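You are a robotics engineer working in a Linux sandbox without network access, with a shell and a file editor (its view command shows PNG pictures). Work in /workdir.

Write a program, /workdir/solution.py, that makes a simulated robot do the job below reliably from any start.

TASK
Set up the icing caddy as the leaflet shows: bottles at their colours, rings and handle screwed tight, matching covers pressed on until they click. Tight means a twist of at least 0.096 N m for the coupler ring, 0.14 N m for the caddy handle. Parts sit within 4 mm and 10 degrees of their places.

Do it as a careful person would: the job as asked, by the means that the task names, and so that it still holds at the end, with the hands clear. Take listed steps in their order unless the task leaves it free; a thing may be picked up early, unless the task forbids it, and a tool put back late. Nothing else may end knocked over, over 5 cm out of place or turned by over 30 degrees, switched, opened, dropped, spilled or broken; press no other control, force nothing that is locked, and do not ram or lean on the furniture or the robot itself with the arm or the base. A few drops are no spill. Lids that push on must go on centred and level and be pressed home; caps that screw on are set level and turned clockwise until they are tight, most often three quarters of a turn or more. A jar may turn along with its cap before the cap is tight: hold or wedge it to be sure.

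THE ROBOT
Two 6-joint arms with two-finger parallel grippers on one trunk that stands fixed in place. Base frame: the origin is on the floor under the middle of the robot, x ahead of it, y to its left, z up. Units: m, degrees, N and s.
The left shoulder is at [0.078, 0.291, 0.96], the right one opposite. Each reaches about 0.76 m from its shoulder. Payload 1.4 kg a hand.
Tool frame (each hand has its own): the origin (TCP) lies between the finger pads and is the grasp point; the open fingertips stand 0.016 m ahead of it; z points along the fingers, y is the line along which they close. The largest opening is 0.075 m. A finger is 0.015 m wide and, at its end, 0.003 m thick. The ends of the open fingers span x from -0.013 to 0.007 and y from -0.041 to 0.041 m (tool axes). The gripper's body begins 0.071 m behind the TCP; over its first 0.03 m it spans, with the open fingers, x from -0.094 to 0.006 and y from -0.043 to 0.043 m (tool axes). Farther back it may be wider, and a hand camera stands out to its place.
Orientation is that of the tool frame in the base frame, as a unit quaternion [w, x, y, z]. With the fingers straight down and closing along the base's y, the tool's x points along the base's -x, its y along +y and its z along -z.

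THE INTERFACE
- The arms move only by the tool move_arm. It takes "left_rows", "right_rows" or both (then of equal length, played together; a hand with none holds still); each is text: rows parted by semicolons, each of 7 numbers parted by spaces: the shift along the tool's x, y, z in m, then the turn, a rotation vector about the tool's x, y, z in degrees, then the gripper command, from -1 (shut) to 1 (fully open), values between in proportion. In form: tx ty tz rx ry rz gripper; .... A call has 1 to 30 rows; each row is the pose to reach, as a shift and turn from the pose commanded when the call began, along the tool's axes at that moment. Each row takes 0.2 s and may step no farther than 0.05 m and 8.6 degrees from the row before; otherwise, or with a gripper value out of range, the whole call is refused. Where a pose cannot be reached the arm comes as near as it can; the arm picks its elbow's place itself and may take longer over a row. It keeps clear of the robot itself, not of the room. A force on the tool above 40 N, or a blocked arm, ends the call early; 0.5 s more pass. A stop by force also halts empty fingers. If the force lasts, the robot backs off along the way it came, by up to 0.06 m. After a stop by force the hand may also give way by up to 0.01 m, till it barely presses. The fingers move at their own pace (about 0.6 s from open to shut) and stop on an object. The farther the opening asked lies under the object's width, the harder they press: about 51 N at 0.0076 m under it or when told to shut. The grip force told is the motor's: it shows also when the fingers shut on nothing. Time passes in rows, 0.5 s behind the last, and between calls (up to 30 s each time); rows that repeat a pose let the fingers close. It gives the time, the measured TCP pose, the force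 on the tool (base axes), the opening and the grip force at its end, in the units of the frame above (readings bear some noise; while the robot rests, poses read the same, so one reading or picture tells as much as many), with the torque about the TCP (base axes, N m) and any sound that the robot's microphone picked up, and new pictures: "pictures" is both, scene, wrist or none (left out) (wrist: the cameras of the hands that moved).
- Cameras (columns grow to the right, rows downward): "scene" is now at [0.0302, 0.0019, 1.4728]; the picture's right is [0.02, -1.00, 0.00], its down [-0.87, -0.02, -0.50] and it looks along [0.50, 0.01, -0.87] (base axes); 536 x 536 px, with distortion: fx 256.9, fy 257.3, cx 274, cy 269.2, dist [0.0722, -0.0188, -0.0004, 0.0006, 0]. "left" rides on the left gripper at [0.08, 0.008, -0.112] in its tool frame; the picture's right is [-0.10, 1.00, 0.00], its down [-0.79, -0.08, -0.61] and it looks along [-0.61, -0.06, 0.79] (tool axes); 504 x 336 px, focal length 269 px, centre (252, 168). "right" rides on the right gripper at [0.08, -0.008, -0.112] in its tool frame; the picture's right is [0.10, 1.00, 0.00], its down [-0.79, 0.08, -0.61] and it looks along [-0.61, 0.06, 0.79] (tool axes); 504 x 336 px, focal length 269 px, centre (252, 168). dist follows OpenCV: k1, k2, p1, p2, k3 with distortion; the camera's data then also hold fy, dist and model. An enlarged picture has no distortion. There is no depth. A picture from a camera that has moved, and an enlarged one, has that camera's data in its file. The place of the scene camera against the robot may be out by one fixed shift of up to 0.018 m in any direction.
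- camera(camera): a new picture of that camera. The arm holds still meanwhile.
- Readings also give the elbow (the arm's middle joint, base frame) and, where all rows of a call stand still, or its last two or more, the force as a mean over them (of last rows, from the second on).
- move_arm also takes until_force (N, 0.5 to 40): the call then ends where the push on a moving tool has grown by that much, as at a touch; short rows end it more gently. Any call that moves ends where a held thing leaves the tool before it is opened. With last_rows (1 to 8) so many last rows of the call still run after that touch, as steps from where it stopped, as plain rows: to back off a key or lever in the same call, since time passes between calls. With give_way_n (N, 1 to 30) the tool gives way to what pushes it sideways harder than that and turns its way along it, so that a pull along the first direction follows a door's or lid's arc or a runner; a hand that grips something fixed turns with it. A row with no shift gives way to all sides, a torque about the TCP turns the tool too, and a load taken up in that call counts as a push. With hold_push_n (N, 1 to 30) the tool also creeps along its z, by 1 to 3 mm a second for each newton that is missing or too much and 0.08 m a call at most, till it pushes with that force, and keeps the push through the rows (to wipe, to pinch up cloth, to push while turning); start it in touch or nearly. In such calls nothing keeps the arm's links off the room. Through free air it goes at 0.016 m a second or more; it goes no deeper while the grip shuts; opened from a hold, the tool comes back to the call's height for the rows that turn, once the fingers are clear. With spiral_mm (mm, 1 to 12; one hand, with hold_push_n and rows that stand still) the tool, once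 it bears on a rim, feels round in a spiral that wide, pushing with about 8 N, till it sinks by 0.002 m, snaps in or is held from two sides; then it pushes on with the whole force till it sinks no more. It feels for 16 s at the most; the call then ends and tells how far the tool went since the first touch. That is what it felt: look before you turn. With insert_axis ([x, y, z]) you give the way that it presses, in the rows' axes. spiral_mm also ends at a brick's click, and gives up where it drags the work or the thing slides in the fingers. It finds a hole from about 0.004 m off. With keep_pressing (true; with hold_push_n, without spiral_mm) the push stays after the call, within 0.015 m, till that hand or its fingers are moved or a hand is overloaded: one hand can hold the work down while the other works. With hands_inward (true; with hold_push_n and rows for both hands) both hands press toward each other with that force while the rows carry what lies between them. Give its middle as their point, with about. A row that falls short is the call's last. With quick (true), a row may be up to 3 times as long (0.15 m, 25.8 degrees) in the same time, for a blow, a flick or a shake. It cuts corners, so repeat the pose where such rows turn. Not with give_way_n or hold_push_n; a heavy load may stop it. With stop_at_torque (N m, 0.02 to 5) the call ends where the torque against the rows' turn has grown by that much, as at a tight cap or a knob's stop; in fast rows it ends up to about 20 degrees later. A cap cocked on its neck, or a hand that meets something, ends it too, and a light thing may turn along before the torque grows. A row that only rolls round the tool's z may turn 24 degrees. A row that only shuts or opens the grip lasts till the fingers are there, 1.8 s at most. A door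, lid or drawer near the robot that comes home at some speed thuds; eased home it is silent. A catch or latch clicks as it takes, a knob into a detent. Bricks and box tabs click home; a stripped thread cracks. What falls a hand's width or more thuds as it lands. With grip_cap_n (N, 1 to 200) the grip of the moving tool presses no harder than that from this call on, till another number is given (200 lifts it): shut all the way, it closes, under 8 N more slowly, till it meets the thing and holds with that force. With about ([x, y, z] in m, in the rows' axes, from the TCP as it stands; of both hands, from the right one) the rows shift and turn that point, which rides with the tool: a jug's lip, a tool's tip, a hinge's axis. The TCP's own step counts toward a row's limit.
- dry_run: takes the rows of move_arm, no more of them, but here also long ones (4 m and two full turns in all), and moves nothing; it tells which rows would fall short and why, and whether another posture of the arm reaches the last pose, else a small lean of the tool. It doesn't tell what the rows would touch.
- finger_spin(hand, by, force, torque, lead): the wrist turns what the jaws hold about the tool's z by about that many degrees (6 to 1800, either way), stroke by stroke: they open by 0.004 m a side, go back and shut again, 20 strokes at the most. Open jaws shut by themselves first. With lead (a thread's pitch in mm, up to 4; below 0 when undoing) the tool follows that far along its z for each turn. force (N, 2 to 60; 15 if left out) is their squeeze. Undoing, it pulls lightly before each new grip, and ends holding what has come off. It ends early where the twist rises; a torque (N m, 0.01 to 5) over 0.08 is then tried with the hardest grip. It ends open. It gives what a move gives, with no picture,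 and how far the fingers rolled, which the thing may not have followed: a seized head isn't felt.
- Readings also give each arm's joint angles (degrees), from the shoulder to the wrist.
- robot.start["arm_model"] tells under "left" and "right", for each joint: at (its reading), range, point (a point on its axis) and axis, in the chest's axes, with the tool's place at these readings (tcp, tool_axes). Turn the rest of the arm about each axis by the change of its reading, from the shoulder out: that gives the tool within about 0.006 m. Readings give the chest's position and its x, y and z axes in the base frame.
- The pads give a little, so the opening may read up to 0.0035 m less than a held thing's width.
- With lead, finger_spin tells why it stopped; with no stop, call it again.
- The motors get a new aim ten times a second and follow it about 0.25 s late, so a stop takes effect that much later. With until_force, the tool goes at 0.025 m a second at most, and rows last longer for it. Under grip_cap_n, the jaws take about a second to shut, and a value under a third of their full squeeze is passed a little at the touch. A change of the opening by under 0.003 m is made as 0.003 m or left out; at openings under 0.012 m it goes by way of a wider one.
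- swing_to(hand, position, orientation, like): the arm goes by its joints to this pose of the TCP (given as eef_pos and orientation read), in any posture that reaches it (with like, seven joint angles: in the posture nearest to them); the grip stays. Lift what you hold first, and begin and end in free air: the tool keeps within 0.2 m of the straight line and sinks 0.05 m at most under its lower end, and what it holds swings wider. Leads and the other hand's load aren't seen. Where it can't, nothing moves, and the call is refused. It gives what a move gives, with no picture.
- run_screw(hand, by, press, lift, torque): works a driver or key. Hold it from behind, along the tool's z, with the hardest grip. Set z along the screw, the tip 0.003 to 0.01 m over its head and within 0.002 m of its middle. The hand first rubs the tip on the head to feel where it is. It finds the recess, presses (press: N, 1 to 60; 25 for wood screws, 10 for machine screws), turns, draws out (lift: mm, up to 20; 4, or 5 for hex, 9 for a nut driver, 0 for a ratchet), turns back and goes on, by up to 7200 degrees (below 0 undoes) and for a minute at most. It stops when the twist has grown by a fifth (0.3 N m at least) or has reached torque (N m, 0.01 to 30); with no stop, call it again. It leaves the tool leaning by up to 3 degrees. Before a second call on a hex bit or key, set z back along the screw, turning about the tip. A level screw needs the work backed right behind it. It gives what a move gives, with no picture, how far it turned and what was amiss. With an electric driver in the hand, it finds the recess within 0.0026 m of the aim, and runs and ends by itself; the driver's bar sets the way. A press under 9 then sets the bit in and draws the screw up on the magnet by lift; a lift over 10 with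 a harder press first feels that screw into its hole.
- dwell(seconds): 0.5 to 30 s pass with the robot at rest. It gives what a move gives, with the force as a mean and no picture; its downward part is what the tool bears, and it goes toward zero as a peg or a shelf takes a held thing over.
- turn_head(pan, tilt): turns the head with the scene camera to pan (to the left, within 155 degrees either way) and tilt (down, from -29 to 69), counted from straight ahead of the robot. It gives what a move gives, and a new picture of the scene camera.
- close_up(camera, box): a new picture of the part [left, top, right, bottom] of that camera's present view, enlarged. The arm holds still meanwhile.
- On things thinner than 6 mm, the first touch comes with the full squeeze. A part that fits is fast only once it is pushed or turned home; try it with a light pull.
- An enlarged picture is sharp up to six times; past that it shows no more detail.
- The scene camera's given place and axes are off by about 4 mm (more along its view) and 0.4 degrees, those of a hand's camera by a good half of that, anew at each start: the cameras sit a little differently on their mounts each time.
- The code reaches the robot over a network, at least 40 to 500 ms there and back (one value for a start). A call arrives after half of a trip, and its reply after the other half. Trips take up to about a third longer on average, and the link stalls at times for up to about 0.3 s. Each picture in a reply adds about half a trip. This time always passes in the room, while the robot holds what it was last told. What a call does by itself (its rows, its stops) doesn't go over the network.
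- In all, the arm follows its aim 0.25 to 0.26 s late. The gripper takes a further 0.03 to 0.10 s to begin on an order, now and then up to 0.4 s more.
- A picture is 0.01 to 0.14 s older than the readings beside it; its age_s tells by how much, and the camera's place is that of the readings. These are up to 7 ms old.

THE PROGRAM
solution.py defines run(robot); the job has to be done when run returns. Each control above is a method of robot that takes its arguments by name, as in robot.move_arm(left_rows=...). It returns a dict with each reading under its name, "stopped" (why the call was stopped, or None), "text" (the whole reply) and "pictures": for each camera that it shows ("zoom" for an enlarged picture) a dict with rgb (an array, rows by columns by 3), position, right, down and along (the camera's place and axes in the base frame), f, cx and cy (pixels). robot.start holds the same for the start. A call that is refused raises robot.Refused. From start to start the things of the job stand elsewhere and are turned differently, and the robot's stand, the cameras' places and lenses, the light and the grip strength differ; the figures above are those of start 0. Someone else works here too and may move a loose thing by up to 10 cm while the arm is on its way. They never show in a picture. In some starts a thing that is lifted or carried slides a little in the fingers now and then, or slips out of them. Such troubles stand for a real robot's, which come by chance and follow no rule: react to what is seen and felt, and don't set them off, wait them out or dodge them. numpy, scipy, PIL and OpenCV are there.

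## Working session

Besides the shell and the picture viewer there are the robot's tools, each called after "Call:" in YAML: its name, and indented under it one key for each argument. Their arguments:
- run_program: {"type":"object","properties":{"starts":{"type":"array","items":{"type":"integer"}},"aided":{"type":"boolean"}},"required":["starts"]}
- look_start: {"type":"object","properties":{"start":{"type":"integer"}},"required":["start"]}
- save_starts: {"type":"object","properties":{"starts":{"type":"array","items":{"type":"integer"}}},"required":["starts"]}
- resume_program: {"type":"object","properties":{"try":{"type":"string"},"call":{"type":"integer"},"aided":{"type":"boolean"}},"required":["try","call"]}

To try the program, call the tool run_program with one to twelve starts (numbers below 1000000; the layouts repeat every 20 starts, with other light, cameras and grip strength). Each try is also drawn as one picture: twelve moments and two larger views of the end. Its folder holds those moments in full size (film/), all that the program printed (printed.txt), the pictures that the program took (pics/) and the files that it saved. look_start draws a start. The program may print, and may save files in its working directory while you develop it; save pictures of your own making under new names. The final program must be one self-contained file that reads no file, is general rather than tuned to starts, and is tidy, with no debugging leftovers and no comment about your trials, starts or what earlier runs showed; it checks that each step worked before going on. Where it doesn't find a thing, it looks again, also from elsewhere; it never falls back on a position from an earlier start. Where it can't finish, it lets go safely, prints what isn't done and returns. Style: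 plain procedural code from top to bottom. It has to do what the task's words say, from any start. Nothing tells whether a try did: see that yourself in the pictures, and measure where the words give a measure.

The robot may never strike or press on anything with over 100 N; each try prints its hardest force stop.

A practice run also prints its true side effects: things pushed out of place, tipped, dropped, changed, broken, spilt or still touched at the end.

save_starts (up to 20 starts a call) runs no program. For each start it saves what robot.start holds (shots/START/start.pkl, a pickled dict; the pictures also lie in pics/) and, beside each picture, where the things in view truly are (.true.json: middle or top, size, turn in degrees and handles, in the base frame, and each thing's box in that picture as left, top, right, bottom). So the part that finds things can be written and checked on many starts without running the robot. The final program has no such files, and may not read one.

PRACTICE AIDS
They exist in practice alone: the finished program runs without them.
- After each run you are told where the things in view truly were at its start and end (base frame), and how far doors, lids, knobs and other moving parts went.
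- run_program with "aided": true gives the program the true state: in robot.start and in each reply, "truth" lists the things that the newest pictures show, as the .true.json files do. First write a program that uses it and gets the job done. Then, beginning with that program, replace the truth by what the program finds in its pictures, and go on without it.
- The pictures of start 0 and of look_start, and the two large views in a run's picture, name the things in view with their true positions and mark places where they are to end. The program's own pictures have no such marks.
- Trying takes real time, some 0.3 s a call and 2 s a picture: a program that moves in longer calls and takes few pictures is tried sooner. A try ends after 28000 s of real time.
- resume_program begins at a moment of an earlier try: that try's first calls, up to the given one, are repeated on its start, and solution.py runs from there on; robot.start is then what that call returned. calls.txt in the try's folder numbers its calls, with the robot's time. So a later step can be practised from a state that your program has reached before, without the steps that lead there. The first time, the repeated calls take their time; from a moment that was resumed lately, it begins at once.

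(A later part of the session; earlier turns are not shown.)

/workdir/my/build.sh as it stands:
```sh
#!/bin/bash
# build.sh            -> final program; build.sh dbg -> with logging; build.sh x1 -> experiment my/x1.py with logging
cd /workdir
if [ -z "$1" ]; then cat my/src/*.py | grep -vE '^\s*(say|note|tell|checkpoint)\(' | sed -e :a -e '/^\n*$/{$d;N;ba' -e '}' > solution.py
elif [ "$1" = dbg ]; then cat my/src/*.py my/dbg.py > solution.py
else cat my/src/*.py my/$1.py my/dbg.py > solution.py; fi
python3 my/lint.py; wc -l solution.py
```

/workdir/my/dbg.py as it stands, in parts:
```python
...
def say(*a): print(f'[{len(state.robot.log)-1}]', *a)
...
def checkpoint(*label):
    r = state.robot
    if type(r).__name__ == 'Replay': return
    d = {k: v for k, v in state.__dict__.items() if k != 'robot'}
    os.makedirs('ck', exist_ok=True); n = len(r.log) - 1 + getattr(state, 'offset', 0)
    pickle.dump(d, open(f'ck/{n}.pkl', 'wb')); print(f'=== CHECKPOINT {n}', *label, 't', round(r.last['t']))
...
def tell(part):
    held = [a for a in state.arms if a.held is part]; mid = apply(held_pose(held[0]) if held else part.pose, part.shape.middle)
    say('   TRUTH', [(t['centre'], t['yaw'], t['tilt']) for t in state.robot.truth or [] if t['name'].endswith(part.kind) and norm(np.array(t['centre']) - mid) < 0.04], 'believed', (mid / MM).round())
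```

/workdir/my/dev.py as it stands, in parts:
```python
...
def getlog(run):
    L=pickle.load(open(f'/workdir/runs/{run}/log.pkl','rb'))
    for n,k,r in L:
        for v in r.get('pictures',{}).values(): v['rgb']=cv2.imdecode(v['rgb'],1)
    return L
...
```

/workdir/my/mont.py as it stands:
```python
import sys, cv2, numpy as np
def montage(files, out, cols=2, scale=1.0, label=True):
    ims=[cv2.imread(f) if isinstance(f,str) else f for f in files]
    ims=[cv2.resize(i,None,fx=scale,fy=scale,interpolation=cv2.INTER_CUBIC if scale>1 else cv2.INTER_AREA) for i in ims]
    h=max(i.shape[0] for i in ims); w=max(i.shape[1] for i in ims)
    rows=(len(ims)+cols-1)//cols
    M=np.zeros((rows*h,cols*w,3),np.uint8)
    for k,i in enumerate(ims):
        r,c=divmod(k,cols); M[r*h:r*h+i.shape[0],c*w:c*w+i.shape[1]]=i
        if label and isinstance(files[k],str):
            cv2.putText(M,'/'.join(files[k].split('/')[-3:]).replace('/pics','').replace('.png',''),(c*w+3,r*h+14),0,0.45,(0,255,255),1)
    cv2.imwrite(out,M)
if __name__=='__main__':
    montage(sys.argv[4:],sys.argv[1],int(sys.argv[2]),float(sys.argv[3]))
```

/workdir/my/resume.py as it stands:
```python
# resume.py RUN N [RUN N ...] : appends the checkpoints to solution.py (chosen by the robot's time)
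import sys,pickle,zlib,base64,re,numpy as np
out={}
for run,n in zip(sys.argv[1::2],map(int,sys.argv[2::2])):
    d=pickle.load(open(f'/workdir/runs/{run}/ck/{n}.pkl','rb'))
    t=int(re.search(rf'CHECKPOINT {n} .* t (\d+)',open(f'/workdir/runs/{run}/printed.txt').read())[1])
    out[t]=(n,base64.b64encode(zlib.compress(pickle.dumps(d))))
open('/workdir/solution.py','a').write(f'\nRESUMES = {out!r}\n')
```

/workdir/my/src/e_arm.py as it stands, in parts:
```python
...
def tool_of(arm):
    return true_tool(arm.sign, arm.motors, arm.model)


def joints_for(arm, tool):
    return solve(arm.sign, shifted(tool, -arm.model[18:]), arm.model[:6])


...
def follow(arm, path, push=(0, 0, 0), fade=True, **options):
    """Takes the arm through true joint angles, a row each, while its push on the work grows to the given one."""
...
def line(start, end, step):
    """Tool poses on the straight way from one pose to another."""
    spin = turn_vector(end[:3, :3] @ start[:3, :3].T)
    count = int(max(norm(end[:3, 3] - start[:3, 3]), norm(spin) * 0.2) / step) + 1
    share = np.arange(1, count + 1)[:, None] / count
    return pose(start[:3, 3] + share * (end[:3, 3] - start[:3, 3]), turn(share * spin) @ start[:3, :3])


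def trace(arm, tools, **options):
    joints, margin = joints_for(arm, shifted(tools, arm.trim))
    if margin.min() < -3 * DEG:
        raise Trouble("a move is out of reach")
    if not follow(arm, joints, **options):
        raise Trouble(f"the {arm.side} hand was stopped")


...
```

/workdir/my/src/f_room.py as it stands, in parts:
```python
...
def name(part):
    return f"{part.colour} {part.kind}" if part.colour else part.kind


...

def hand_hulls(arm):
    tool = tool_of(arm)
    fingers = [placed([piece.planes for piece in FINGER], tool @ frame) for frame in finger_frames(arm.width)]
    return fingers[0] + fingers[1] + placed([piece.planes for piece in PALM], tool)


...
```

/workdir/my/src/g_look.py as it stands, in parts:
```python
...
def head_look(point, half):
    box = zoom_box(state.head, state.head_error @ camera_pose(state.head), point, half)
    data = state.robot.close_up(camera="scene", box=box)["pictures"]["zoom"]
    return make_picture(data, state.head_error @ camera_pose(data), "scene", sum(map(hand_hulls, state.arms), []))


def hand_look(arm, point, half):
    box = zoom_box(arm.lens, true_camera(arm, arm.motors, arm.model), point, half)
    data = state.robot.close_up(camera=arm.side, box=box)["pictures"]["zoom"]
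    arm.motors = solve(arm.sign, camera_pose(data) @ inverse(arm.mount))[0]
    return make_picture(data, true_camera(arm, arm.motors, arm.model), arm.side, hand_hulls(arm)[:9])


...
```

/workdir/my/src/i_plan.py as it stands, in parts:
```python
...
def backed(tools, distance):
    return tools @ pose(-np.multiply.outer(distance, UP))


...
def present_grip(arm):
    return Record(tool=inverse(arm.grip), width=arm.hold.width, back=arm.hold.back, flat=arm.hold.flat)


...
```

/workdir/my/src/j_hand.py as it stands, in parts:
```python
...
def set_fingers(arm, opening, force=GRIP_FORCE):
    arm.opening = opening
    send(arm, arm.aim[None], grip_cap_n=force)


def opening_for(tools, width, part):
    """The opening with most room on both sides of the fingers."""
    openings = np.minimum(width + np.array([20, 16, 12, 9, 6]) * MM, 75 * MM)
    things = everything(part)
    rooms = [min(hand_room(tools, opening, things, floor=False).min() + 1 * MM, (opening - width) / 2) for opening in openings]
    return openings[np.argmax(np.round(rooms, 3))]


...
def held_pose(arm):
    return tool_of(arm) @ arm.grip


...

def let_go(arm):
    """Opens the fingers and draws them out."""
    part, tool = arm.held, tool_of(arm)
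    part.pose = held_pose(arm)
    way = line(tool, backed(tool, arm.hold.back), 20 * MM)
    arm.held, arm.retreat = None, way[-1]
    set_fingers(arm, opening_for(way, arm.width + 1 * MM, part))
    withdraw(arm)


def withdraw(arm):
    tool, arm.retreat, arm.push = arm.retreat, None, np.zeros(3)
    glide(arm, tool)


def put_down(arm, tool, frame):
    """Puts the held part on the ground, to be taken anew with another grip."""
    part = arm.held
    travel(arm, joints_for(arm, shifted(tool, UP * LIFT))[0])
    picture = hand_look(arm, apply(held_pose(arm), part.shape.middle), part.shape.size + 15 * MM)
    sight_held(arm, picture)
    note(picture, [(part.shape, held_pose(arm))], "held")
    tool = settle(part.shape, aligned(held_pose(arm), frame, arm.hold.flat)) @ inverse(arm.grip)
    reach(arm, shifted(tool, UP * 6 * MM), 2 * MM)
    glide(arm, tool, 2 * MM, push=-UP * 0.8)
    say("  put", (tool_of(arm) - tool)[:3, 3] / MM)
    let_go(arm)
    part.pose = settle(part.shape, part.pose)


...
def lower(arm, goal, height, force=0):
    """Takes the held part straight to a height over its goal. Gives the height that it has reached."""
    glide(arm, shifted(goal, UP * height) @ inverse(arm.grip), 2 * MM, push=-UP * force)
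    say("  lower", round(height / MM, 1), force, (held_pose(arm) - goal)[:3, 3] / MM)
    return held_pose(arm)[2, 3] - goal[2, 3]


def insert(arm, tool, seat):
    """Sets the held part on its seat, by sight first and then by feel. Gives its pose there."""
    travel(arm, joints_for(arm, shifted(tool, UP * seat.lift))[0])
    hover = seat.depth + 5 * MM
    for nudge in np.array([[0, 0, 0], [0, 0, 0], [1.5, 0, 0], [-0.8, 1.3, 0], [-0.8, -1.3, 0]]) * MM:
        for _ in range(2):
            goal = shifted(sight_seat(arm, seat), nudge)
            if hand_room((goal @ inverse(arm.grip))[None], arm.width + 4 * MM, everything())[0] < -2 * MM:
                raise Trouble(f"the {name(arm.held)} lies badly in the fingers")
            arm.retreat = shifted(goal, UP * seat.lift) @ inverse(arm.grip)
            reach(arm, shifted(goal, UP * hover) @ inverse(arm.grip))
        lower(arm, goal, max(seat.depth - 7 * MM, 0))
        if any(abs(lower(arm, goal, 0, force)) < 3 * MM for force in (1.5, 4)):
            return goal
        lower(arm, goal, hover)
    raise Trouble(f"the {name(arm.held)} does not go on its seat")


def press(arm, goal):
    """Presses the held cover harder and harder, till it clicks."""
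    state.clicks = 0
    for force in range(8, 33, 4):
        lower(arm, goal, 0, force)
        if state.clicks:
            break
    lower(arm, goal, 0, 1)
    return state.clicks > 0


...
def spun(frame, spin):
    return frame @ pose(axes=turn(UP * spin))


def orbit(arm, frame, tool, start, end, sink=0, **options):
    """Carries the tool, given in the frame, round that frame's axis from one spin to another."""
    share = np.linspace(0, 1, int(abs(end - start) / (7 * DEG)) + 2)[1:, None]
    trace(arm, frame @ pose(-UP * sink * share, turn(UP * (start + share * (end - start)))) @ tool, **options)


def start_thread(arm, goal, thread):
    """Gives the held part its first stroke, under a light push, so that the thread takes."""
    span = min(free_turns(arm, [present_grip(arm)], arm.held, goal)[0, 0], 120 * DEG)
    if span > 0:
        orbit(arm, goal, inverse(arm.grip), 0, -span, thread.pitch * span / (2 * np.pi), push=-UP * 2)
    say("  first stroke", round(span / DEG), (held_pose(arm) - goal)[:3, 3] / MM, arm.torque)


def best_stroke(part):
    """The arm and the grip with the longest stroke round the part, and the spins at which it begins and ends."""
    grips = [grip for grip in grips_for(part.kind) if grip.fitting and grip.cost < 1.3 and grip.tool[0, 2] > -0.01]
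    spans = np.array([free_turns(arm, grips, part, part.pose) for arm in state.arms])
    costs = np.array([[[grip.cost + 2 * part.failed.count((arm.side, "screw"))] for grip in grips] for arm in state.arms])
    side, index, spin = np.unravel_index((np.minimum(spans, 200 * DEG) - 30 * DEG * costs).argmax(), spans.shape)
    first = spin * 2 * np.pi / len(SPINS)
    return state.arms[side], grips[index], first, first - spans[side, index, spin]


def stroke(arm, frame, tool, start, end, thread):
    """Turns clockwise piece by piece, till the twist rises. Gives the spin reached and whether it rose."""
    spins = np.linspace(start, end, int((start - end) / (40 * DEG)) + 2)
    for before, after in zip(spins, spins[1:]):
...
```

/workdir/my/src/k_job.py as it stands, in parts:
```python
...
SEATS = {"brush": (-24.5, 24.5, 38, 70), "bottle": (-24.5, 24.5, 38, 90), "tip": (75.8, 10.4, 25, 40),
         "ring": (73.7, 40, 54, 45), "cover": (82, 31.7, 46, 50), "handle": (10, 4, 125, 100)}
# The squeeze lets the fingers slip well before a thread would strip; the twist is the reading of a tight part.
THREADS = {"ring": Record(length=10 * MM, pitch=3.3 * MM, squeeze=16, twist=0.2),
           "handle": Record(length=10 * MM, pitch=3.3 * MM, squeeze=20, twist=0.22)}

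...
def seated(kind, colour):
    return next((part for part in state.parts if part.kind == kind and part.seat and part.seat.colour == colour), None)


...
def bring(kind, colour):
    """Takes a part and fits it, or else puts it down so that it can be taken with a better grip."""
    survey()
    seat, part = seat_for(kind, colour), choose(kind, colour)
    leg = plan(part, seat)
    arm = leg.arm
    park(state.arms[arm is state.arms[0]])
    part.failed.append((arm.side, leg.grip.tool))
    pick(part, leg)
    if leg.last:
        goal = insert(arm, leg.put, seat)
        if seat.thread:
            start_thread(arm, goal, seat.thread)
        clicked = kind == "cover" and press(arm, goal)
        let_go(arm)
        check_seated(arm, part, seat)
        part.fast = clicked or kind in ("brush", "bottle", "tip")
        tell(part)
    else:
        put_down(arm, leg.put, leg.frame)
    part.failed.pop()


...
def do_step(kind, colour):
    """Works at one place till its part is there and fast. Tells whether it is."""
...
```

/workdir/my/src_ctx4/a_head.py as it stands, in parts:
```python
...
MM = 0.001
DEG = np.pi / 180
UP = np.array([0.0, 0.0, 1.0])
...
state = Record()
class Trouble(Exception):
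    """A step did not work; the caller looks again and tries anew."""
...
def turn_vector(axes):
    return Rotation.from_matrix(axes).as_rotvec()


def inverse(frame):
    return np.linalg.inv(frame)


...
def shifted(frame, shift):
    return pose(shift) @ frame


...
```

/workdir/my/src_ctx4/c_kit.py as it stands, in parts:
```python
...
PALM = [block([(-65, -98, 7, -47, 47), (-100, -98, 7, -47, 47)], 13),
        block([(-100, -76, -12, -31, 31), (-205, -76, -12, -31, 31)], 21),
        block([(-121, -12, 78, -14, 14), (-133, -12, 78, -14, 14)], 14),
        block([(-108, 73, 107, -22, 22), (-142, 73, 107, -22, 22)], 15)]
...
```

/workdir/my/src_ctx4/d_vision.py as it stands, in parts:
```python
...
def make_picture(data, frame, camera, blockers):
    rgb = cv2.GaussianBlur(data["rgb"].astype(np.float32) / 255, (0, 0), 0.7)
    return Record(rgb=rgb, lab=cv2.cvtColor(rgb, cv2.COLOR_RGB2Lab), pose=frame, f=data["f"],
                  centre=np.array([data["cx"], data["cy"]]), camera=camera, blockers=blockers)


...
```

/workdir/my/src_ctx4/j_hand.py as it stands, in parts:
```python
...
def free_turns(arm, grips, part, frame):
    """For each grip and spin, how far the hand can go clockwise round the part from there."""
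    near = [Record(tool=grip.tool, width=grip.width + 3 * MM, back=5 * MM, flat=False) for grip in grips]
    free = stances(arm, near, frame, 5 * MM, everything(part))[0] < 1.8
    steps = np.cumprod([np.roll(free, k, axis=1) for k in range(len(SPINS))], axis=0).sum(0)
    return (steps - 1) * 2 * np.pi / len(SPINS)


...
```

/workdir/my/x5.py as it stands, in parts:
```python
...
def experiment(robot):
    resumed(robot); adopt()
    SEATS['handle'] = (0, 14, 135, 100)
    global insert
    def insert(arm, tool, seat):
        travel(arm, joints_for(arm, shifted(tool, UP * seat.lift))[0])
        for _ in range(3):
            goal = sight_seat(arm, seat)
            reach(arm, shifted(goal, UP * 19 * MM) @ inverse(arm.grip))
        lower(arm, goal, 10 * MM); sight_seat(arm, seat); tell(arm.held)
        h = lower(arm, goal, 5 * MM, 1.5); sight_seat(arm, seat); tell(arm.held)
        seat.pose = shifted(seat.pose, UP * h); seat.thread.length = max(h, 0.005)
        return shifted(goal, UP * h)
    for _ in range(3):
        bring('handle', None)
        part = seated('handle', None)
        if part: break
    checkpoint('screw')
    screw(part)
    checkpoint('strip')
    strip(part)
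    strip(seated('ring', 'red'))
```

View /workdir/tmp/a.png

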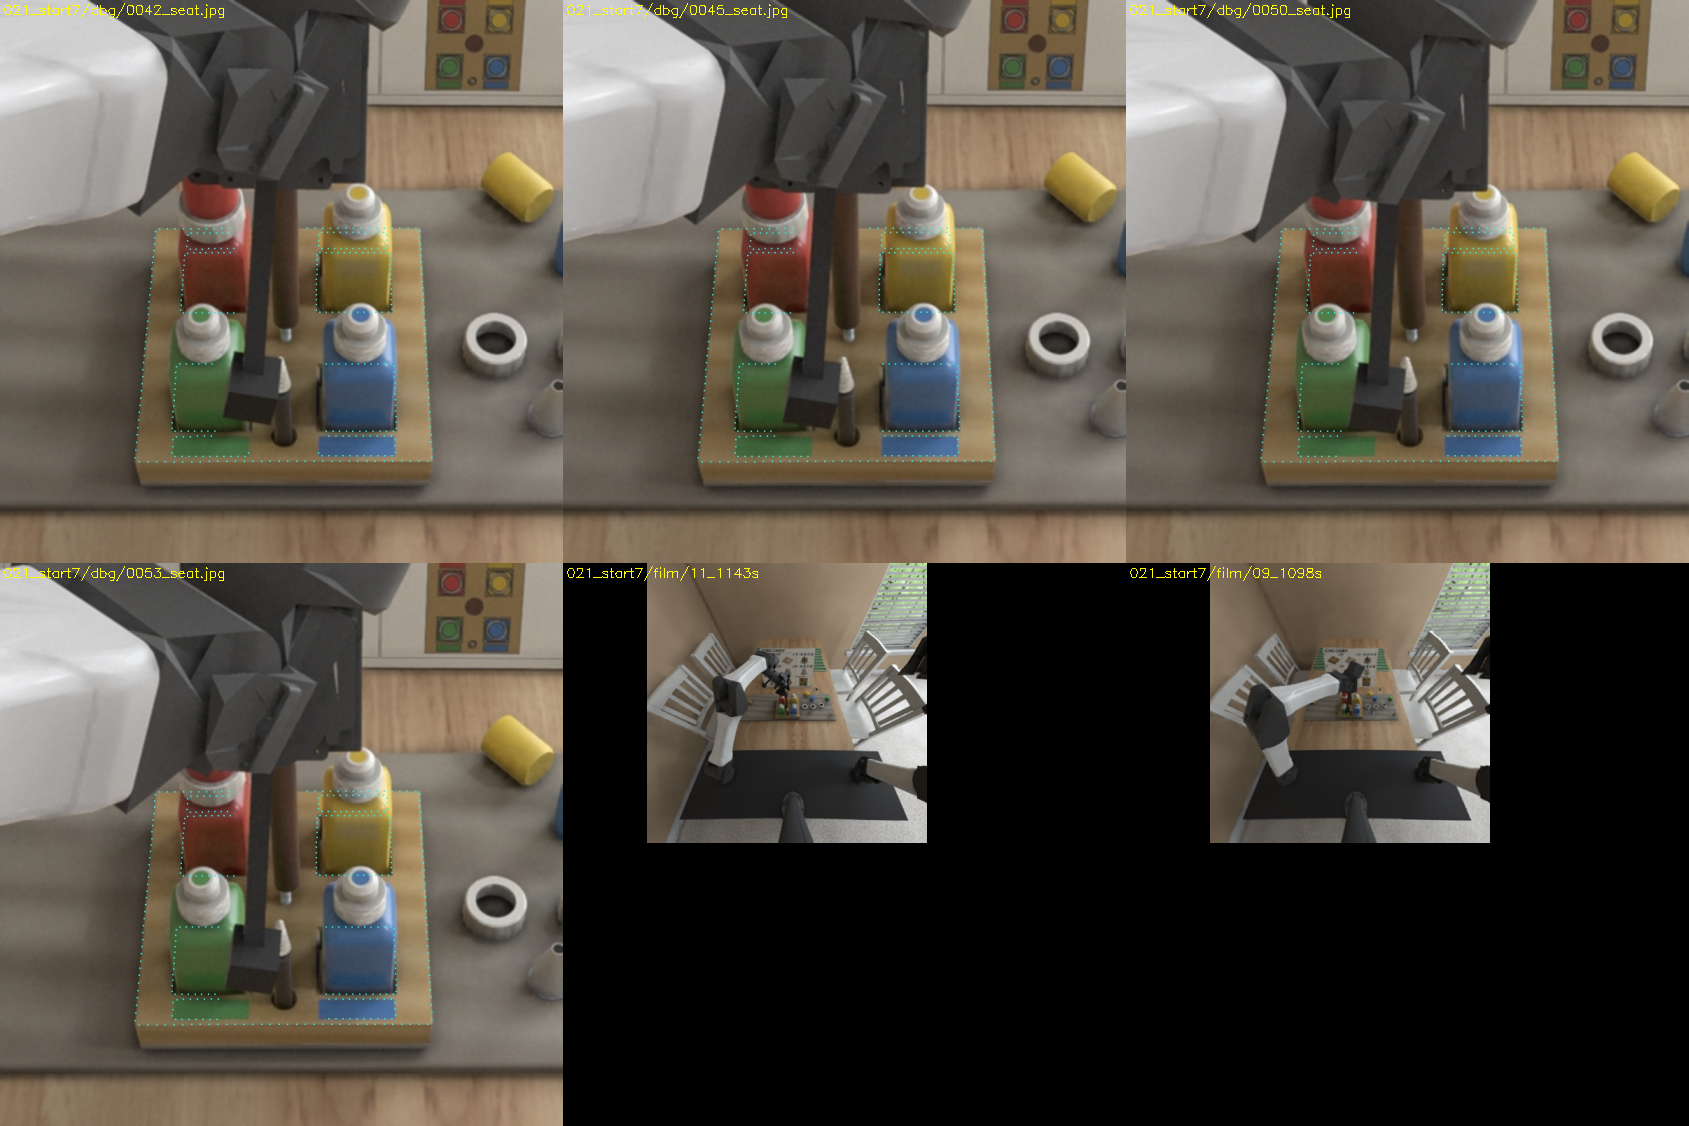

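```bash
cd /workdir && python3 - <<'EOF'
def sub(path, old, new, count=1):
    s=open(path).read(); assert old in s, (path, old); open(path,'w').write(s.replace(old,new,count))
def between(path, start, end, new):
    s=open(path).read(); i=s.index(start); k=s.index(end,i); open(path,'w').write(s[:i]+new+s[k:])
j='my/src/j_hand.py'
between(j,'def let_go(arm):','def put_down','''def let_go(arm):
    part, tool = arm.held, tool_of(arm)
    part.pose = held_pose(arm)
    way = line(tool, backed(tool, arm.hold.back), 20 * MM)
    arm.held, arm.retreat = None, way[-1]
    set_fingers(arm, opening_for(way, arm.width + 1 * MM, part))


def withdraw(arm):
    """Takes the hand out the way it came, as far as the arm can follow."""
    way = line(tool_of(arm), arm.retreat, 6 * MM)
    arm.retreat, arm.push = None, np.zeros(3)
    within = np.cumprod(joints_for(arm, shifted(way, arm.trim))[1] > -2 * DEG) > 0
    if within.any():
        trace(arm, way[within])


''')
sub(j,'''    let_go(arm)
    part.pose = settle''','''    let_go(arm)
    withdraw(arm)
    part.pose = settle''')
sub(j,'''        lower(arm, goal, max(seat.depth - 7 * MM, 0))
        if any(abs(lower(arm, goal, 0, force)) < 3 * MM for force in (1.5, 4)):
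            return goal
''','''        entered = seat.depth < 6 * MM or lower(arm, goal, seat.depth - 6 * MM) < seat.depth - 2.5 * MM
        if entered and any(abs(lower(arm, goal, 0, force)) < 3 * MM for force in (1.5, 4)):
            if not seat.thread or start_thread(arm, goal, seat.thread):
                return goal
''')
between(j,'def start_thread','def best_stroke','''def start_thread(arm, goal, thread):
    """Gives the held part a first stroke under a light push. Tells whether the thread took.

    The handle is tried with a light pull; a pull on a ring would only lift its bottle.
    """
    tool = inverse(arm.grip)
    span = min(free_turns(arm, [present_grip(arm)], arm.held, goal)[0, 0], 90 * DEG)
    if span < 10 * DEG:
        raise Trouble(f"no room to turn the {name(arm.held)}")
    sink = thread.pitch * span / (2 * np.pi)
    orbit(arm, goal, tool, 0, -span, sink, push=-UP * 2)
    say("  first stroke", round(span / DEG), (held_pose(arm) - goal)[:3, 3] / MM, arm.torque)
    tell(arm.held)
    if arm.held.kind == "ring" or lower(arm, spun(goal, -span), 0, -1.5) < 4 * MM:
        lower(arm, spun(goal, -span), -sink)
        return True
    orbit(arm, shifted(goal, UP * 8 * MM), tool, -span, 0)
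    return False


''')
sub(j,'''def press(arm, goal):''','''def leave(arm, goal):
    """Lets go of a fitted part, and goes out the way that the hand came in."""
    tool, spin = inverse(arm.grip), turn_vector(goal[:3, :3].T @ held_pose(arm)[:3, :3])[2]
    let_go(arm)
    if abs(spin) > 8 * DEG:
        orbit(arm, goal, tool, spin, 0, fade=False)
        arm.retreat = backed(goal @ tool, arm.hold.back)
    withdraw(arm)


def press(arm, goal):''')
k='my/src/k_job.py'
sub(k,'''        if seat.thread:
            start_thread(arm, goal, seat.thread)
''','')
sub(k,"        let_go(arm)\n","        leave(arm, goal)\n")
sub(k,'"handle": (10, 4, 125, 100)','"handle": (14, 1, 121, 100)')
sub(k,'"handle": Record(length=10 * MM','"handle": Record(length=14 * MM')
c='my/src/c_kit.py'
g='my/src/g_look.py'
sub(g,'''"scene", sum(map(hand_hulls, state.arms), []))''','''"scene", blockers)''')
sub(g,'''    return make_picture(data, state.head_error''','''    blockers = sum(map(hand_hulls, state.arms), [])
    return make_picture(data, state.head_error''')
sub(g,"hand_hulls(arm)[:9]","hand_hulls(arm)")
sub('my/src/f_room.py',"for piece in PALM], tool)","for piece in PALM[:2]], tool)")
s=open('my/x5.py').read()
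i=s.index("    SEATS['handle'] ="); k2=s.index("    for _ in range(3):\n        bring")
open('my/x5.py','w').write(s[:i]+s[k2:].replace("        bring(","        checkpoint('leg'); bring("))
EOF
grep -n "hand_hulls" my/src/*.py; my/build.sh x5 && python3 my/resume.py 020_start7 454
```

```text
my/src/f_room.py:46:def hand_hulls(arm):
my/src/g_look.py:16:    blockers = sum(map(hand_hulls, state.arms), [])
my/src/g_look.py:24:    return make_picture(data, true_camera(arm, arm.motors, arm.model), arm.side, hand_hulls(arm))
1741 solution.py
```

Call:
resume_program:
  try: "020_start7"
  call: 454
  aided: true

```text
start 7: the program ran to its end; ended at 1025 s after 12 calls; force stops 0; side effects: none; picture: runs/022_start7/film.png
truly, at the start (base frame, m): red icing bottle middle [0.353, 0.148, 0.809], turned -90.0 degrees; icing tip middle [0.437, -0.131, 0.785], turned -6.0 degrees; yellow icing bottle middle [0.53, 0.26, 0.821], turned -90.0 degrees; icing tip middle [0.322, -0.203, 0.773], turned -29.0 degrees; green icing bottle middle [0.53, 0.18, 0.821], turned -90.0 degrees; icing tip middle [0.685, -0.211, 0.764], turned -67.0 degrees; blue icing bottle middle [0.345, 0.218, 0.809], turned -175.0 degrees; icing tip middle [0.415, -0.28, 0.785], turned -90.0 degrees; tip brush middle [0.53, 0.33, 0.82], turned -90.0 degrees; coupler ring middle [0.485, -0.1, 0.774], turned -90.0 degrees; red tip cover middle [0.555, -0.22, 0.786], turned -90.0 degrees; coupler ring middle [0.485, -0.16, 0.774], turned -90.0 degrees; yellow tip cover middle [0.607, -0.125, 0.781], turned 0.0 degrees; coupler ring middle [0.44, -0.219, 0.774], turned 159.0 degrees; green tip cover middle [0.555, -0.28, 0.786], turned -90.0 degrees; coupler ring middle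 [0.485, -0.28, 0.774], turned -90.0 degrees
truly, at the end (base frame, m): red icing bottle middle [0.518, 0.072, 0.829], turned -92.0 degrees; icing tip middle [0.437, -0.131, 0.785], turned -6.0 degrees; yellow icing bottle middle [0.517, -0.013, 0.829], turned -90.0 degrees; green icing bottle middle [0.432, 0.073, 0.829], turned 180.0 degrees; icing tip middle [0.685, -0.211, 0.764], turned -67.0 degrees; blue icing bottle middle [0.432, -0.013, 0.829], turned 180.0 degrees; icing tip middle [0.415, -0.28, 0.785], turned -90.0 degrees; tip brush middle [0.407, 0.03, 0.828], turned -121.0 degrees; coupler ring middle [0.485, -0.1, 0.774], turned -90.0 degrees; red tip cover middle [0.518, 0.072, 0.899], turned -44.0 degrees; coupler ring middle [0.485, -0.16, 0.774], turned -90.0 degrees; yellow tip cover middle [0.607, -0.124, 0.781], turned 0.0 degrees; coupler ring middle [0.499, -0.224, 0.774], turned 158.0 degrees; green tip cover middle [0.555, -0.28, 0.786], turned -90.0 degrees; coupler ring middle [0.518, 0.072, 0.87], turned 0.0 degrees; blue tip cover middle [0.555, -0.16, 0.786], turned -90.0 degrees
=== CHECKPOINT 454 leg t 992
[6] PLAN handle left -90 10.2 2 [  7.  22. 127.  28.  89. -10.] [  7.  51.  75.  55.  92. -53.]
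[9]   part handle 0.58 190 [-1.83  1.29 -2.35] [ 0.1   0.33 -0.16]
[10]   reach 0 [-0.11 -0.27  0.07] 0.06
[11]   width 14.5 15.0
  [12] STOP stopped in row 7 (left hand): the held thing left the tool; the commanded pose is now the measured one []
Traceback (most recent call last):
  File "solution.py", line 1711, in run
    if 'experiment' in globals(): experiment(logged)
                                  ~~~~~~~~~~^^^^^^^^
  File "solution.py", line 1672, in experiment
    checkpoint('leg'); bring('handle', None)
                       ~~~~~^^^^^^^^^^^^^^^^
  File "solution.py", line 1568, in bring
    pick(part, leg)
    ~~~~^^^^^^^^^^^
  File "solution.py", line 1252, in pick
    glide(arm, shifted(tool_of(arm), UP * LIFT), fade=False)
    ~~~~~^^^^^^^^^^^^^^^^^^^^^^^^^^^^^^^^^^^^^^^^^^^^^^^^^^^
  File "solution.py", line 556, in glide
    trace(arm, line(tool_of(arm), tool, step), **options)
    ~~~~~^^^^^^^^^^^^^^^^^^^^^^^^^^^^^^^^^^^^^^^^^^^^^^^^
  File "solution.py", line 551, in trace
    if not follow(arm, joints, **options):
           ~~~~~~^^^^^^^^^^^^^^^^^^^^^^^^
  File "solution.py", line 533, in follow
    if not all(send(arm, batch[k:k + 30], **options) for k in range(0, len(batch), 30)):
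           ~~~^^^^^^^^^^^^^^^^^^^^^^^^^^^^^^^^^^^^^^^^^^^^^^^^^^^^^^^^^^^^^^^^^^^^^^^^^
  File "solution.py", line 533, in <genexpr>
    if not all(send(arm, batch[k:k + 30], **options) for k in range(0, len(batch), 30)):
               ~~~~^^^^^^^^^^^^^^^^^^^^^^^^^^^^^^^^^
  File "solution.py", line 500, in send
    raise Trouble(f"the {name(part)} slipped out of the fingers")
<run_path>.Trouble: the handle slipped out of the fingers

real time 38 robot 31 calls 13 sim 1025.0
```

```bash
cd /workdir && python3 - <<'EOF'
s=open('my/x5.py').read()
i=s.index("    for _ in range(3):\n        checkpoint('leg')"); k=s.index("    checkpoint('strip')")
open('my/x5.py','w').write(s[:i]+"    do_step('handle', None); part = seated('handle', None)\n"+s[k:])
EOF
my/build.sh x5 && python3 my/resume.py 020_start7 454; python3 - <<'EOF'
import sys; sys.path.insert(0,'/workdir/my')
from dev import *
L=getlog('022_start7')
for n,k,r in L[-2:]: print(r['text'][:900]); print([t for t in r.get('truth') or [] if 'handle' in t['name']])
EOF
```

```text
1736 solution.py
t: 1022.6
left_eef_pos: [0.3236, 0.2741, 0.7803]
left_orientation: [0.025, 0.154, 0.988, -0.006]
left_contact_force: [0.3, -0.3, 0.0]
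left_mean force: [0.06, -0.21, -0.09]
left_ft_torque: [-0.02, -0.04, 0.04]
left_gripper_width: 0.0145
left_grip_force: 30.7
left_joint angles: [7.0, 22.5, 0.0, 127.3, 27.4, 89.3, -10.7]
left_elbow: [0.1799, 0.2852, 1.204]
right_eef_pos: [0.3321, -0.4049, 1.208]
right_orientation: [0.426, 0.12, 0.891, -0.102]
right_contact_force: [-0.2, 0.7, -0.4]
right_mean force: [0.12, 0.1, -0.73]
right_ft_torque: [-0.02, -0.01, 0.03]
right_gripper_width: 0.0503
right_grip_force: 0.1
right_joint angles: [-19.7, -15.6, 0.0, 75.1, 68.6, 91.1, -4.9]
right_elbow: [0.0122, -0.283, 1.2139]
left joints allow a turn about the tool's z of: [110.0, -130.0]
chest position: [-0.0001, -0.0002, 0.96]
chest axes: [[1.0, 0.0, 0.0], [0.0, 1.0, 0.0], [0.0, 0.0, 1.0]]
head pan, tilt: [0.0,
[{'name': 'caddy handle', 'centre': [0.336, 0.271, 0.772], 'size': [0.032, 0.032, 0.163], 'yaw': -114.0, 'tilt': 92, 'foot_top_z': [0.75, 0.795]}]
t: 1025.0
left_eef_pos: [0.3227, 0.274, 0.8165]
left_orientation: [0.023, 0.154, 0.988, -0.007]
left_contact_force: [-1.3, -0.3, -0.9]
left_ft_torque: [-0.03, -0.03, 0.0]
left_gripper_width: 0.0
left_grip_force: 45.3
left_joint angles: [6.9, 16.8, 0.0, 124.6, 36.0, 89.1, -10.8]
left_elbow: [0.1561, 0.288, 1.213]
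right_eef_pos: [0.332, -0.4049, 1.2081]
right_orientation: [0.426, 0.12, 0.891, -0.102]
right_contact_force: [0.2, 0.2, 1.1]
right_ft_torque: [-0.01, -0.02, 0.0]
right_gripper_width: 0.0503
right_grip_force: 0.0
right_joint angles: [-19.7, -15.6, 0.0, 75.0, 68.6, 91.1, -4.9]
right_elbow: [0.0122, -0.283, 1.2139]
left joints allow a turn about the tool's z of: [110.0, -130.0]
chest position: [-0.0001, -0.0002, 0.96]
chest axes: [[1.0, 0.0, 0.0], [0.0, 1.0, 0.0], [0.0, 0.0, 1.0]]
head pan, tilt: [0.0, 55.1]
stops so far: 1, the hardest at 40 N
stopped in row 7 (left hand): the held
[{'name': 'caddy handle', 'centre': [0.34, 0.269, 0.772], 'size': [0.032, 0.032, 0.163], 'yaw': -114.0, 'tilt': 92, 'foot_top_z': [0.75, 0.795]}]
```

Call:
resume_program:
  try: "020_start7"
  call: 454
  aided: true

```text
start 7: the program ran to its end; ended at 1948 s after 338 calls; force stops 0; side effects: none; picture: runs/023_start7/film.png
truly, at the start (base frame, m): red icing bottle middle [0.353, 0.148, 0.809], turned -90.0 degrees; icing tip middle [0.437, -0.131, 0.785], turned -6.0 degrees; yellow icing bottle middle [0.53, 0.26, 0.821], turned -90.0 degrees; icing tip middle [0.322, -0.203, 0.773], turned -29.0 degrees; green icing bottle middle [0.53, 0.18, 0.821], turned -90.0 degrees; icing tip middle [0.685, -0.211, 0.764], turned -67.0 degrees; blue icing bottle middle [0.345, 0.218, 0.809], turned -175.0 degrees; icing tip middle [0.415, -0.28, 0.785], turned -90.0 degrees; tip brush middle [0.53, 0.33, 0.82], turned -90.0 degrees; coupler ring middle [0.485, -0.1, 0.774], turned -90.0 degrees; red tip cover middle [0.555, -0.22, 0.786], turned -90.0 degrees; coupler ring middle [0.485, -0.16, 0.774], turned -90.0 degrees; yellow tip cover middle [0.607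, -0.125, 0.781], turned 0.0 degrees; coupler ring middle [0.44, -0.219, 0.774], turned 159.0 degrees; green tip cover middle [0.555, -0.28, 0.786], turned -90.0 degrees; coupler ring middle [0.485, -0.28, 0.774], turned -90.0 degrees
truly, at the end (base frame, m): red icing bottle middle [0.518, 0.072, 0.829], turned -90.0 degrees; icing tip middle [0.437, -0.131, 0.785], turned -6.0 degrees; yellow icing bottle middle [0.517, -0.013, 0.829], turned -90.0 degrees; green icing bottle middle [0.433, 0.073, 0.829], turned 180.0 degrees; icing tip middle [0.685, -0.211, 0.764], turned -67.0 degrees; blue icing bottle middle [0.432, -0.013, 0.829], turned 180.0 degrees; icing tip middle [0.418, -0.28, 0.785], turned -89.0 degrees; tip brush middle [0.407, 0.03, 0.828], turned -121.0 degrees; coupler ring middle [0.485, -0.1, 0.774], turned -90.0 degrees; red tip cover middle [0.518, 0.071, 0.899], turned -42.0 degrees; coupler ring middle [0.485, -0.16, 0.774], turned -90.0 degrees; yellow tip cover middle [0.607, -0.124, 0.781], turned 0.0 degrees; coupler ring middle [0.499, -0.224, 0.774], turned 158.0 degrees; green tip cover middle [0.555, -0.28, 0.786], turned -90.0 degrees; coupler ring middle [0.518, 0.072, 0.87], turned 2.0 degrees; blue tip cover middle [0.555, -0.16, 0.786], turned -90.0 degrees
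th 30.3 30.6
[307]   held 0.6 103 1 [ 0.32 -0.32 -0.02] [-0.04 -1.52  0.22]
[308]   head 0.42 59 [-2.43 -3.26 -0.16]
[308]   seat 0.75 313 [ 0.11  0.   -0.13]
[312]   reach 2 [-1.22  1.06 -1.99] 0.81
[313]   held 0.72 102 1 [ 0.71  0.61 -0.63] [-0.16  2.49  0.28]
[314]   head 0.17 33 [-0.19  0.57  0.01]
[314]   seat 0.55 227 [ 0.25  0.01 -0.38]
[316]   reach 1 [-0.15 -0.12  0.87] 0.16
[317]   lower 0.0 1.5 [-0.16  2.8  -0.71]
[318]   first stroke 90 [ -4.65   5.98 -10.63] [-0.02 -0.07  0.01]
[318]    TRUTH [([0.475, 0.03, 0.884], 58.0, 0)] believed [482.  22. 887.]
[319]   lower 0.0 -1.5 [ 2.73 -0.35  3.75]
[320]   lower -0.8 0 [ 1.67  1.13 -0.77]
[324]   seat 0.0 0 [0. 0. 0.]
[324]   sits left 0.21 105 [ 0.91 -1.58 -0.61] 1.3
[327]   seat 0.76 310 [ 0.11 -0.01 -0.13]
[327]   sits scene 0.24 182 [ 0.76 -0.57  0.4 ] 0.6
Trying again: the handle does not sit in its place.
=== CHECKPOINT 781 handle None t 1933
[336] search handle 0.27 False
(logged)
                                  ~~~~~~~~~~^^^^^^^^
  File "solution.py", line 1671, in experiment
    do_step('handle', None); part = seated('handle', None)
    ~~~~~~~^^^^^^^^^^^^^^^^
  File "solution.py", line 1603, in do_step
    bring(kind, colour)
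    ~~~~~^^^^^^^^^^^^^^
  File "solution.py", line 1563, in bring
    seat, part = seat_for(kind, colour), choose(kind, colour)
                                         ~~~~~~^^^^^^^^^^^^^^
  File "solution.py", line 1555, in choose
    parts[0].pose = look_around(parts[0])
                    ~~~~~~~~~~~^^^^^^^^^^
  File "solution.py", line 1000, in look_around
    best = max(best, search(part, [hand_look(arm, spot - UP * 30 * MM, 0.17)]), key=lambda one: one.mark)
                     ~~~~~~^^^^^^^^^^^^^^^^^^^^^^^^^^^^^^^^^^^^^^^^^^^^^^^^^^^
  File "solution.py", line 949, in search
    results += guesses(picture, part, spots[(offsets.argmin(0) == index) & (offsets[index] < 0.55)], 0.045)
               ~~~~~~~^^^^^^^^^^^^^^^^^^^^^^^^^^^^^^^^^^^^^^^^^^^^^^^^^^^^^^^^^^^^^^^^^^^^^^^^^^^^^^^^^^^^^
  File "solution.py", line 927, in guesses
    mask = painted(picture, part.colour or part.kind) & free
           ~~~~~~~^^^^^^^^^^^^^^^^^^^^^^^^^^^^^^^^^^^
  File "solution.py", line 847, in painted
    hue, saturation, value = cv2.split(cv2.cvtColor(picture.rgb / state.white[picture.camera], cv2.COLOR_RGB2HSV))
                                                                  ~~~~~~~~~~~^^^^^^^^^^^^^^^^
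KeyError: 'right'

real time 1481 robot 1412 calls 339 sim 1947.8
```

```bash
cd /workdir; grep -vE "reach [0-9]|   held|  seat |width" runs/023_start7/printed.txt | cut -c1-170 | head -120
```

```text
=== CHECKPOINT 454 handle None t 992
[6] PLAN handle left -90 10.2 2 [  7.  22. 127.  28.  89. -10.] [  7.  51.  75.  55.  92. -53.]
[9]   part handle 0.57 196 [-1.91  1.06 -2.1 ] [ 0.14  0.47 -0.03]
[16]   put [-1.58 -0.85 -1.01]
=== CHECKPOINT 472 handle None t 1045
[22] check handle 0.25 0.77
[30] search handle 0.59 (array([0.55, 0.2 , 0.78]), np.float64(88.0))
[30] PLAN handle left 50 4.9 1 [-27.  43. 108.  27.  51.  92.] [ 41.  19.  93.  24. 120.  29.]
[34]   part handle 0.6 131 [-2.55  2.04 -2.99] [1.45 0.74 1.  ]
[41]   head 0.62 163 [ 0.92 -0.86  0.06]
[46]   head 0.7 112 [2.07 0.04 0.06]
[49]   lower 0.0 1.5 [-1.4   1.78  0.58]
[50]   first stroke 90 [-0.62 -1.78 -0.07] [-0.04 -0.04  0.  ]
[50]    TRUTH [([0.475, 0.03, 0.894], 85.0, 3)] believed [484.  17. 898.]
[51]   lower 0.0 -1.5 [ 2.91 -5.04  6.81]
[53]   lower 6.0 0 [-0.52 -0.17  6.47]
[55]   head 0.64 120 [0.22 0.09 0.01]
[59]   head 0.68 102 [ 1.26 -0.05  0.03]
[61]   lower 0.0 1.5 [-1.07  2.26  0.49]
[62]   first stroke 90 [ -5.33   8.44 -11.22] [-0.01 -0.01  0.02]
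[62]    TRUTH [([0.472, 0.036, 0.882], 85.0, 4)] believed [481.  24. 887.]
[63]   lower 0.0 -1.5 [ 3.83 -4.84  7.47]
[65]   lower 6.0 0 [-0.1   0.15  7.07]
[67]   head 0.63 103 [-3.31  0.92 -0.04]
[70]   head 0.72 101 [-2.34 -0.18  0.  ]
[72]   lower 0.0 1.5 [-6.55  2.37 -7.5 ]
[73]   lower 0.0 4 [-10.08   2.69  -9.64]
[74]   lower 6.0 0 [-0.84 -0.31  6.15]
[76]   head 0.68 80 [ 0.08 -0.24  0.  ]
[79]   head 0.71 80 [ 0.48 -0.3   0.02]
[81]   lower 0.0 1.5 [-0.95  1.56 -0.03]
[82]   first stroke 90 [-1.99  2.18 -0.09] [ 0.01 -0.01  0.02]
[82]    TRUTH [([0.473, 0.032, 0.894], 83.0, 3)] believed [483.  21. 898.]
[83]   lower 0.0 -1.5 [ 4.35 -5.79  7.99]
[85]   lower 6.0 0 [0.04 1.18 5.76]
[87]   head 0.72 83 [-2.12 -0.34 -0.02]
[90]   head 0.67 69 [-0.69  0.5  -0.02]
[93]   lower 0.0 1.5 [-1.12  1.31  0.39]
[94]   first stroke 90 [-3.24  0.58 -0.29] [0.   0.02 0.05]
[94]    TRUTH [([0.472, 0.03, 0.894], 83.0, 4)] believed [481.  17. 898.]
[95]   lower 0.0 -1.5 [ 1.95 -4.45  6.91]
[97]   lower 6.0 0 [-0.06  0.28  5.67]
Trying again: the handle does not go on its seat.
=== CHECKPOINT 551 handle None t 1272
[105]   put [ 2.5  -1.72  9.47]
[110] check handle 0.0 0.91
[118] search handle 0.59 (array([0.45, 0.31, 0.78]), np.float64(86.0))
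[118] PLAN handle left 90 10.0 2 [  5.  56.  65.  55.  88. -28.] [55. 42. 94. 40. 89. -5.]
[122]   part handle 0.59 150 [-1.94  3.02  3.17] [ 2.02  2.99 -0.24]
[130]   put [ 0.6  -0.7   2.85]
=== CHECKPOINT 586 handle None t 1373
[136] check handle 0.08 0.88
[143] search handle 0.68 (array([0.25, 0.06, 0.77]), np.float64(88.0))
[143] PLAN handle right 70 6.2 1 [ 28.  37. 111.  33.  71.  85.] [ 24.  31.  90.   9.  31. -37.]
[147]   part handle 0.68 118 [-3.31 -0.87 -0.14] [-0.22 -0.16 -0.29]
[157]   head 0.26 146 [-2.81 -0.69  0.04]
[163]   head 0.2 143 [-2.74 -3.52  0.05]
[165]   lower 0.0 1.5 [-7.14 -4.93 -9.14]
[166]   lower 0.0 4 [-14.34  -8.93 -15.07]
[167]   lower 6.0 0 [-2.35 -1.18  4.1 ]
[169]   head 0.22 145 [-2.35 -3.66  0.09]
[173]   head 0.22 137 [ 1.62 -1.33  0.05]
[175]   lower 0.0 1.5 [ -7.21  -6.12 -10.88]
[176]   lower 0.0 4 [-10.89  -8.66 -15.18]
[177]   lower 6.0 0 [ 0.1  -0.09  4.55]
[179]   head 0.23 137 [ 3.1  -0.3   0.03]
[182]   head 0.22 139 [ 2.39 -0.6   0.03]
[186]   lower 0.0 1.5 [-7.35 -4.75 -8.83]
[187]   lower 0.0 4 [-14.06  -9.66 -15.06]
[188]   lower 6.0 0 [-0.82 -0.41  4.07]
[190]   head 0.25 138 [ 2.26 -2.47  0.06]
[194]   head 0.25 139 [ 0.75 -2.88  0.07]
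[198]   lower 0.0 1.5 [-2.8  -5.17 -9.02]
[199]   lower 0.0 4 [-10.87  -9.21 -15.19]
[200]   lower 6.0 0 [-0.09  0.46  4.96]
[202]   head 0.21 145 [-0.06 -2.82  0.01]
[206]   head 0.18 140 [ 1.31 -2.47  0.04]
[208]   lower 0.0 1.5 [-5.77 -5.88 -9.32]
[209]   lower 0.0 4 [-12.5   -9.84 -15.23]
[210]   lower 6.0 0 [-2.27 -1.02  4.12]
Trying again: the handle does not go on its seat.
=== CHECKPOINT 664 handle None t 1588
  [216] STOP stopped in row 6 (right hand): the arm was blocked (hand on something outside); the commanded pose is now the measured one []
Trying again: the right hand was stopped.
=== CHECKPOINT 670 handle None t 1611
[225]   put [-1.08  0.97 10.31]
[230] check handle 0.11 0.9
[237] search handle 0.48 (array([ 0.21, -0.3 ,  0.77]), np.float64(85.0))
[237] PLAN handle right 70 6.6 1 [  2.  42. 101.  52.  89.   1.] [ 24.  31.  90.   9.  31. -37.]
[240]   part handle 0.71 113 [-2.9  -4.38 -1.31] [ 0.01 -0.03 -0.17]
[247]   head 0.26 133 [ 0.78  0.13 -0.02]
[253]   head 0.18 145 [-0.02 -1.54  0.01]
[255]   lower 0.0 1.5 [-4.48 -1.87 -1.29]
[256]   first stroke 90 [-2.36 -0.86 -1.2 ] [ 0.04 -0.04 -0.01]
[256]    TRUTH [([0.479, 0.03, 0.893], 115.0, 1)] believed [483.  18. 897.]
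[257]   lower 0.0 -1.5 [ 5.58  6.   10.76]
[259]   lower 6.0 0 [-0.11 -0.14  5.88]
[261]   head 0.24 142 [ 1.49 -2.43  0.08]
[264]   head 0.24 144 [ 1.83 -1.1  -0.02]
[266]   lower 0.0 1.5 [-8.08 -4.1  -8.9 ]
[267]   lower 0.0 4 [-13.79  -8.4  -15.05]
[268]   lower 6.0 0 [-1.17 -0.44  4.9 ]
[270]   head 0.2 144 [ 1.23 -0.88 -0.03]
[273]   head 0.21 143 [ 1.75 -3.29  0.  ]
[275]   lower 0.0 1.5 [-3.53 -2.24 -1.7 ]
Trying again: no room to turn the handle.
=== CHECKPOINT 729 handle None t 1784
[282]   put [-0.59  0.52  1.29]
[288] check handle 0.37 0.89
[295] search handle 0.3 (array([ 0.21, -0.25,  0.77]), np.float64(86.0))
[295] PLAN handle left 70 6.6 1 [49. 63. 58. 46. 71. 77.] [ 49.  21. 104.   4. 147.  35.]
[299]   part handle 0.64 118 [3.56 1.68 1.17] [ 0.38 -0.63 -0.3 ]
[308]   head 0.42 59 [-2.43 -3.26 -0.16]
[314]   head 0.17 33 [-0.19  0.57  0.01]
[317]   lower 0.0 1.5 [-0.16  2.8  -0.71]
[318]   first stroke 90 [ -4.65   5.98 -10.63] [-0.02 -0.07  0.01]
[318]    TRUTH [([0.475, 0.03, 0.884], 58.0, 0)] believed [482.  22. 887.]
[319]   lower 0.0 -1.5 [ 2.73 -0.35  3.75]
[320]   lower -0.8 0 [ 1.67  1.13 -0.77]
[324]   sits left 0.21 105 [ 0.91 -1.58 -0.61] 1.3
```

```bash
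cd /workdir && ls runs/023_start7/dbg/*.jpg | xargs -n1 basename | tr '\n' ' '; python3 my/mont.py tmp/a.png 3 0.62 runs/023_start7/dbg/{0046,0070,0163,0182,0314}_seat.jpg runs/023_start7/dbg/0240_part.jpg
```

```text
0009_part.jpg 0014_held.jpg 0034_part.jpg 0041_seat.jpg 0046_seat.jpg 0055_seat.jpg 0059_seat.jpg 0067_seat.jpg 0070_seat.jpg 0076_seat.jpg 0079_seat.jpg 0087_seat.jpg 0090_seat.jpg 0101_held.jpg 0122_part.jpg 0128_held.jpg 0147_part.jpg 0157_seat.jpg 0163_seat.jpg 0169_seat.jpg 0173_seat.jpg 0179_seat.jpg 0182_seat.jpg 0190_seat.jpg 0194_seat.jpg 0202_seat.jpg 0206_seat.jpg 0215_held.jpg 0221_held.jpg 0240_part.jpg 0247_seat.jpg 0253_seat.jpg 0261_seat.jpg 0264_seat.jpg 0270_seat.jpg 0273_seat.jpg 0280_held.jpg 0299_part.jpg 0308_seat.jpg 0314_seat.jpg 0324_seat.jpg 0324_sits.jpg 0327_seat.jpg 0327_sits.jpg 
```

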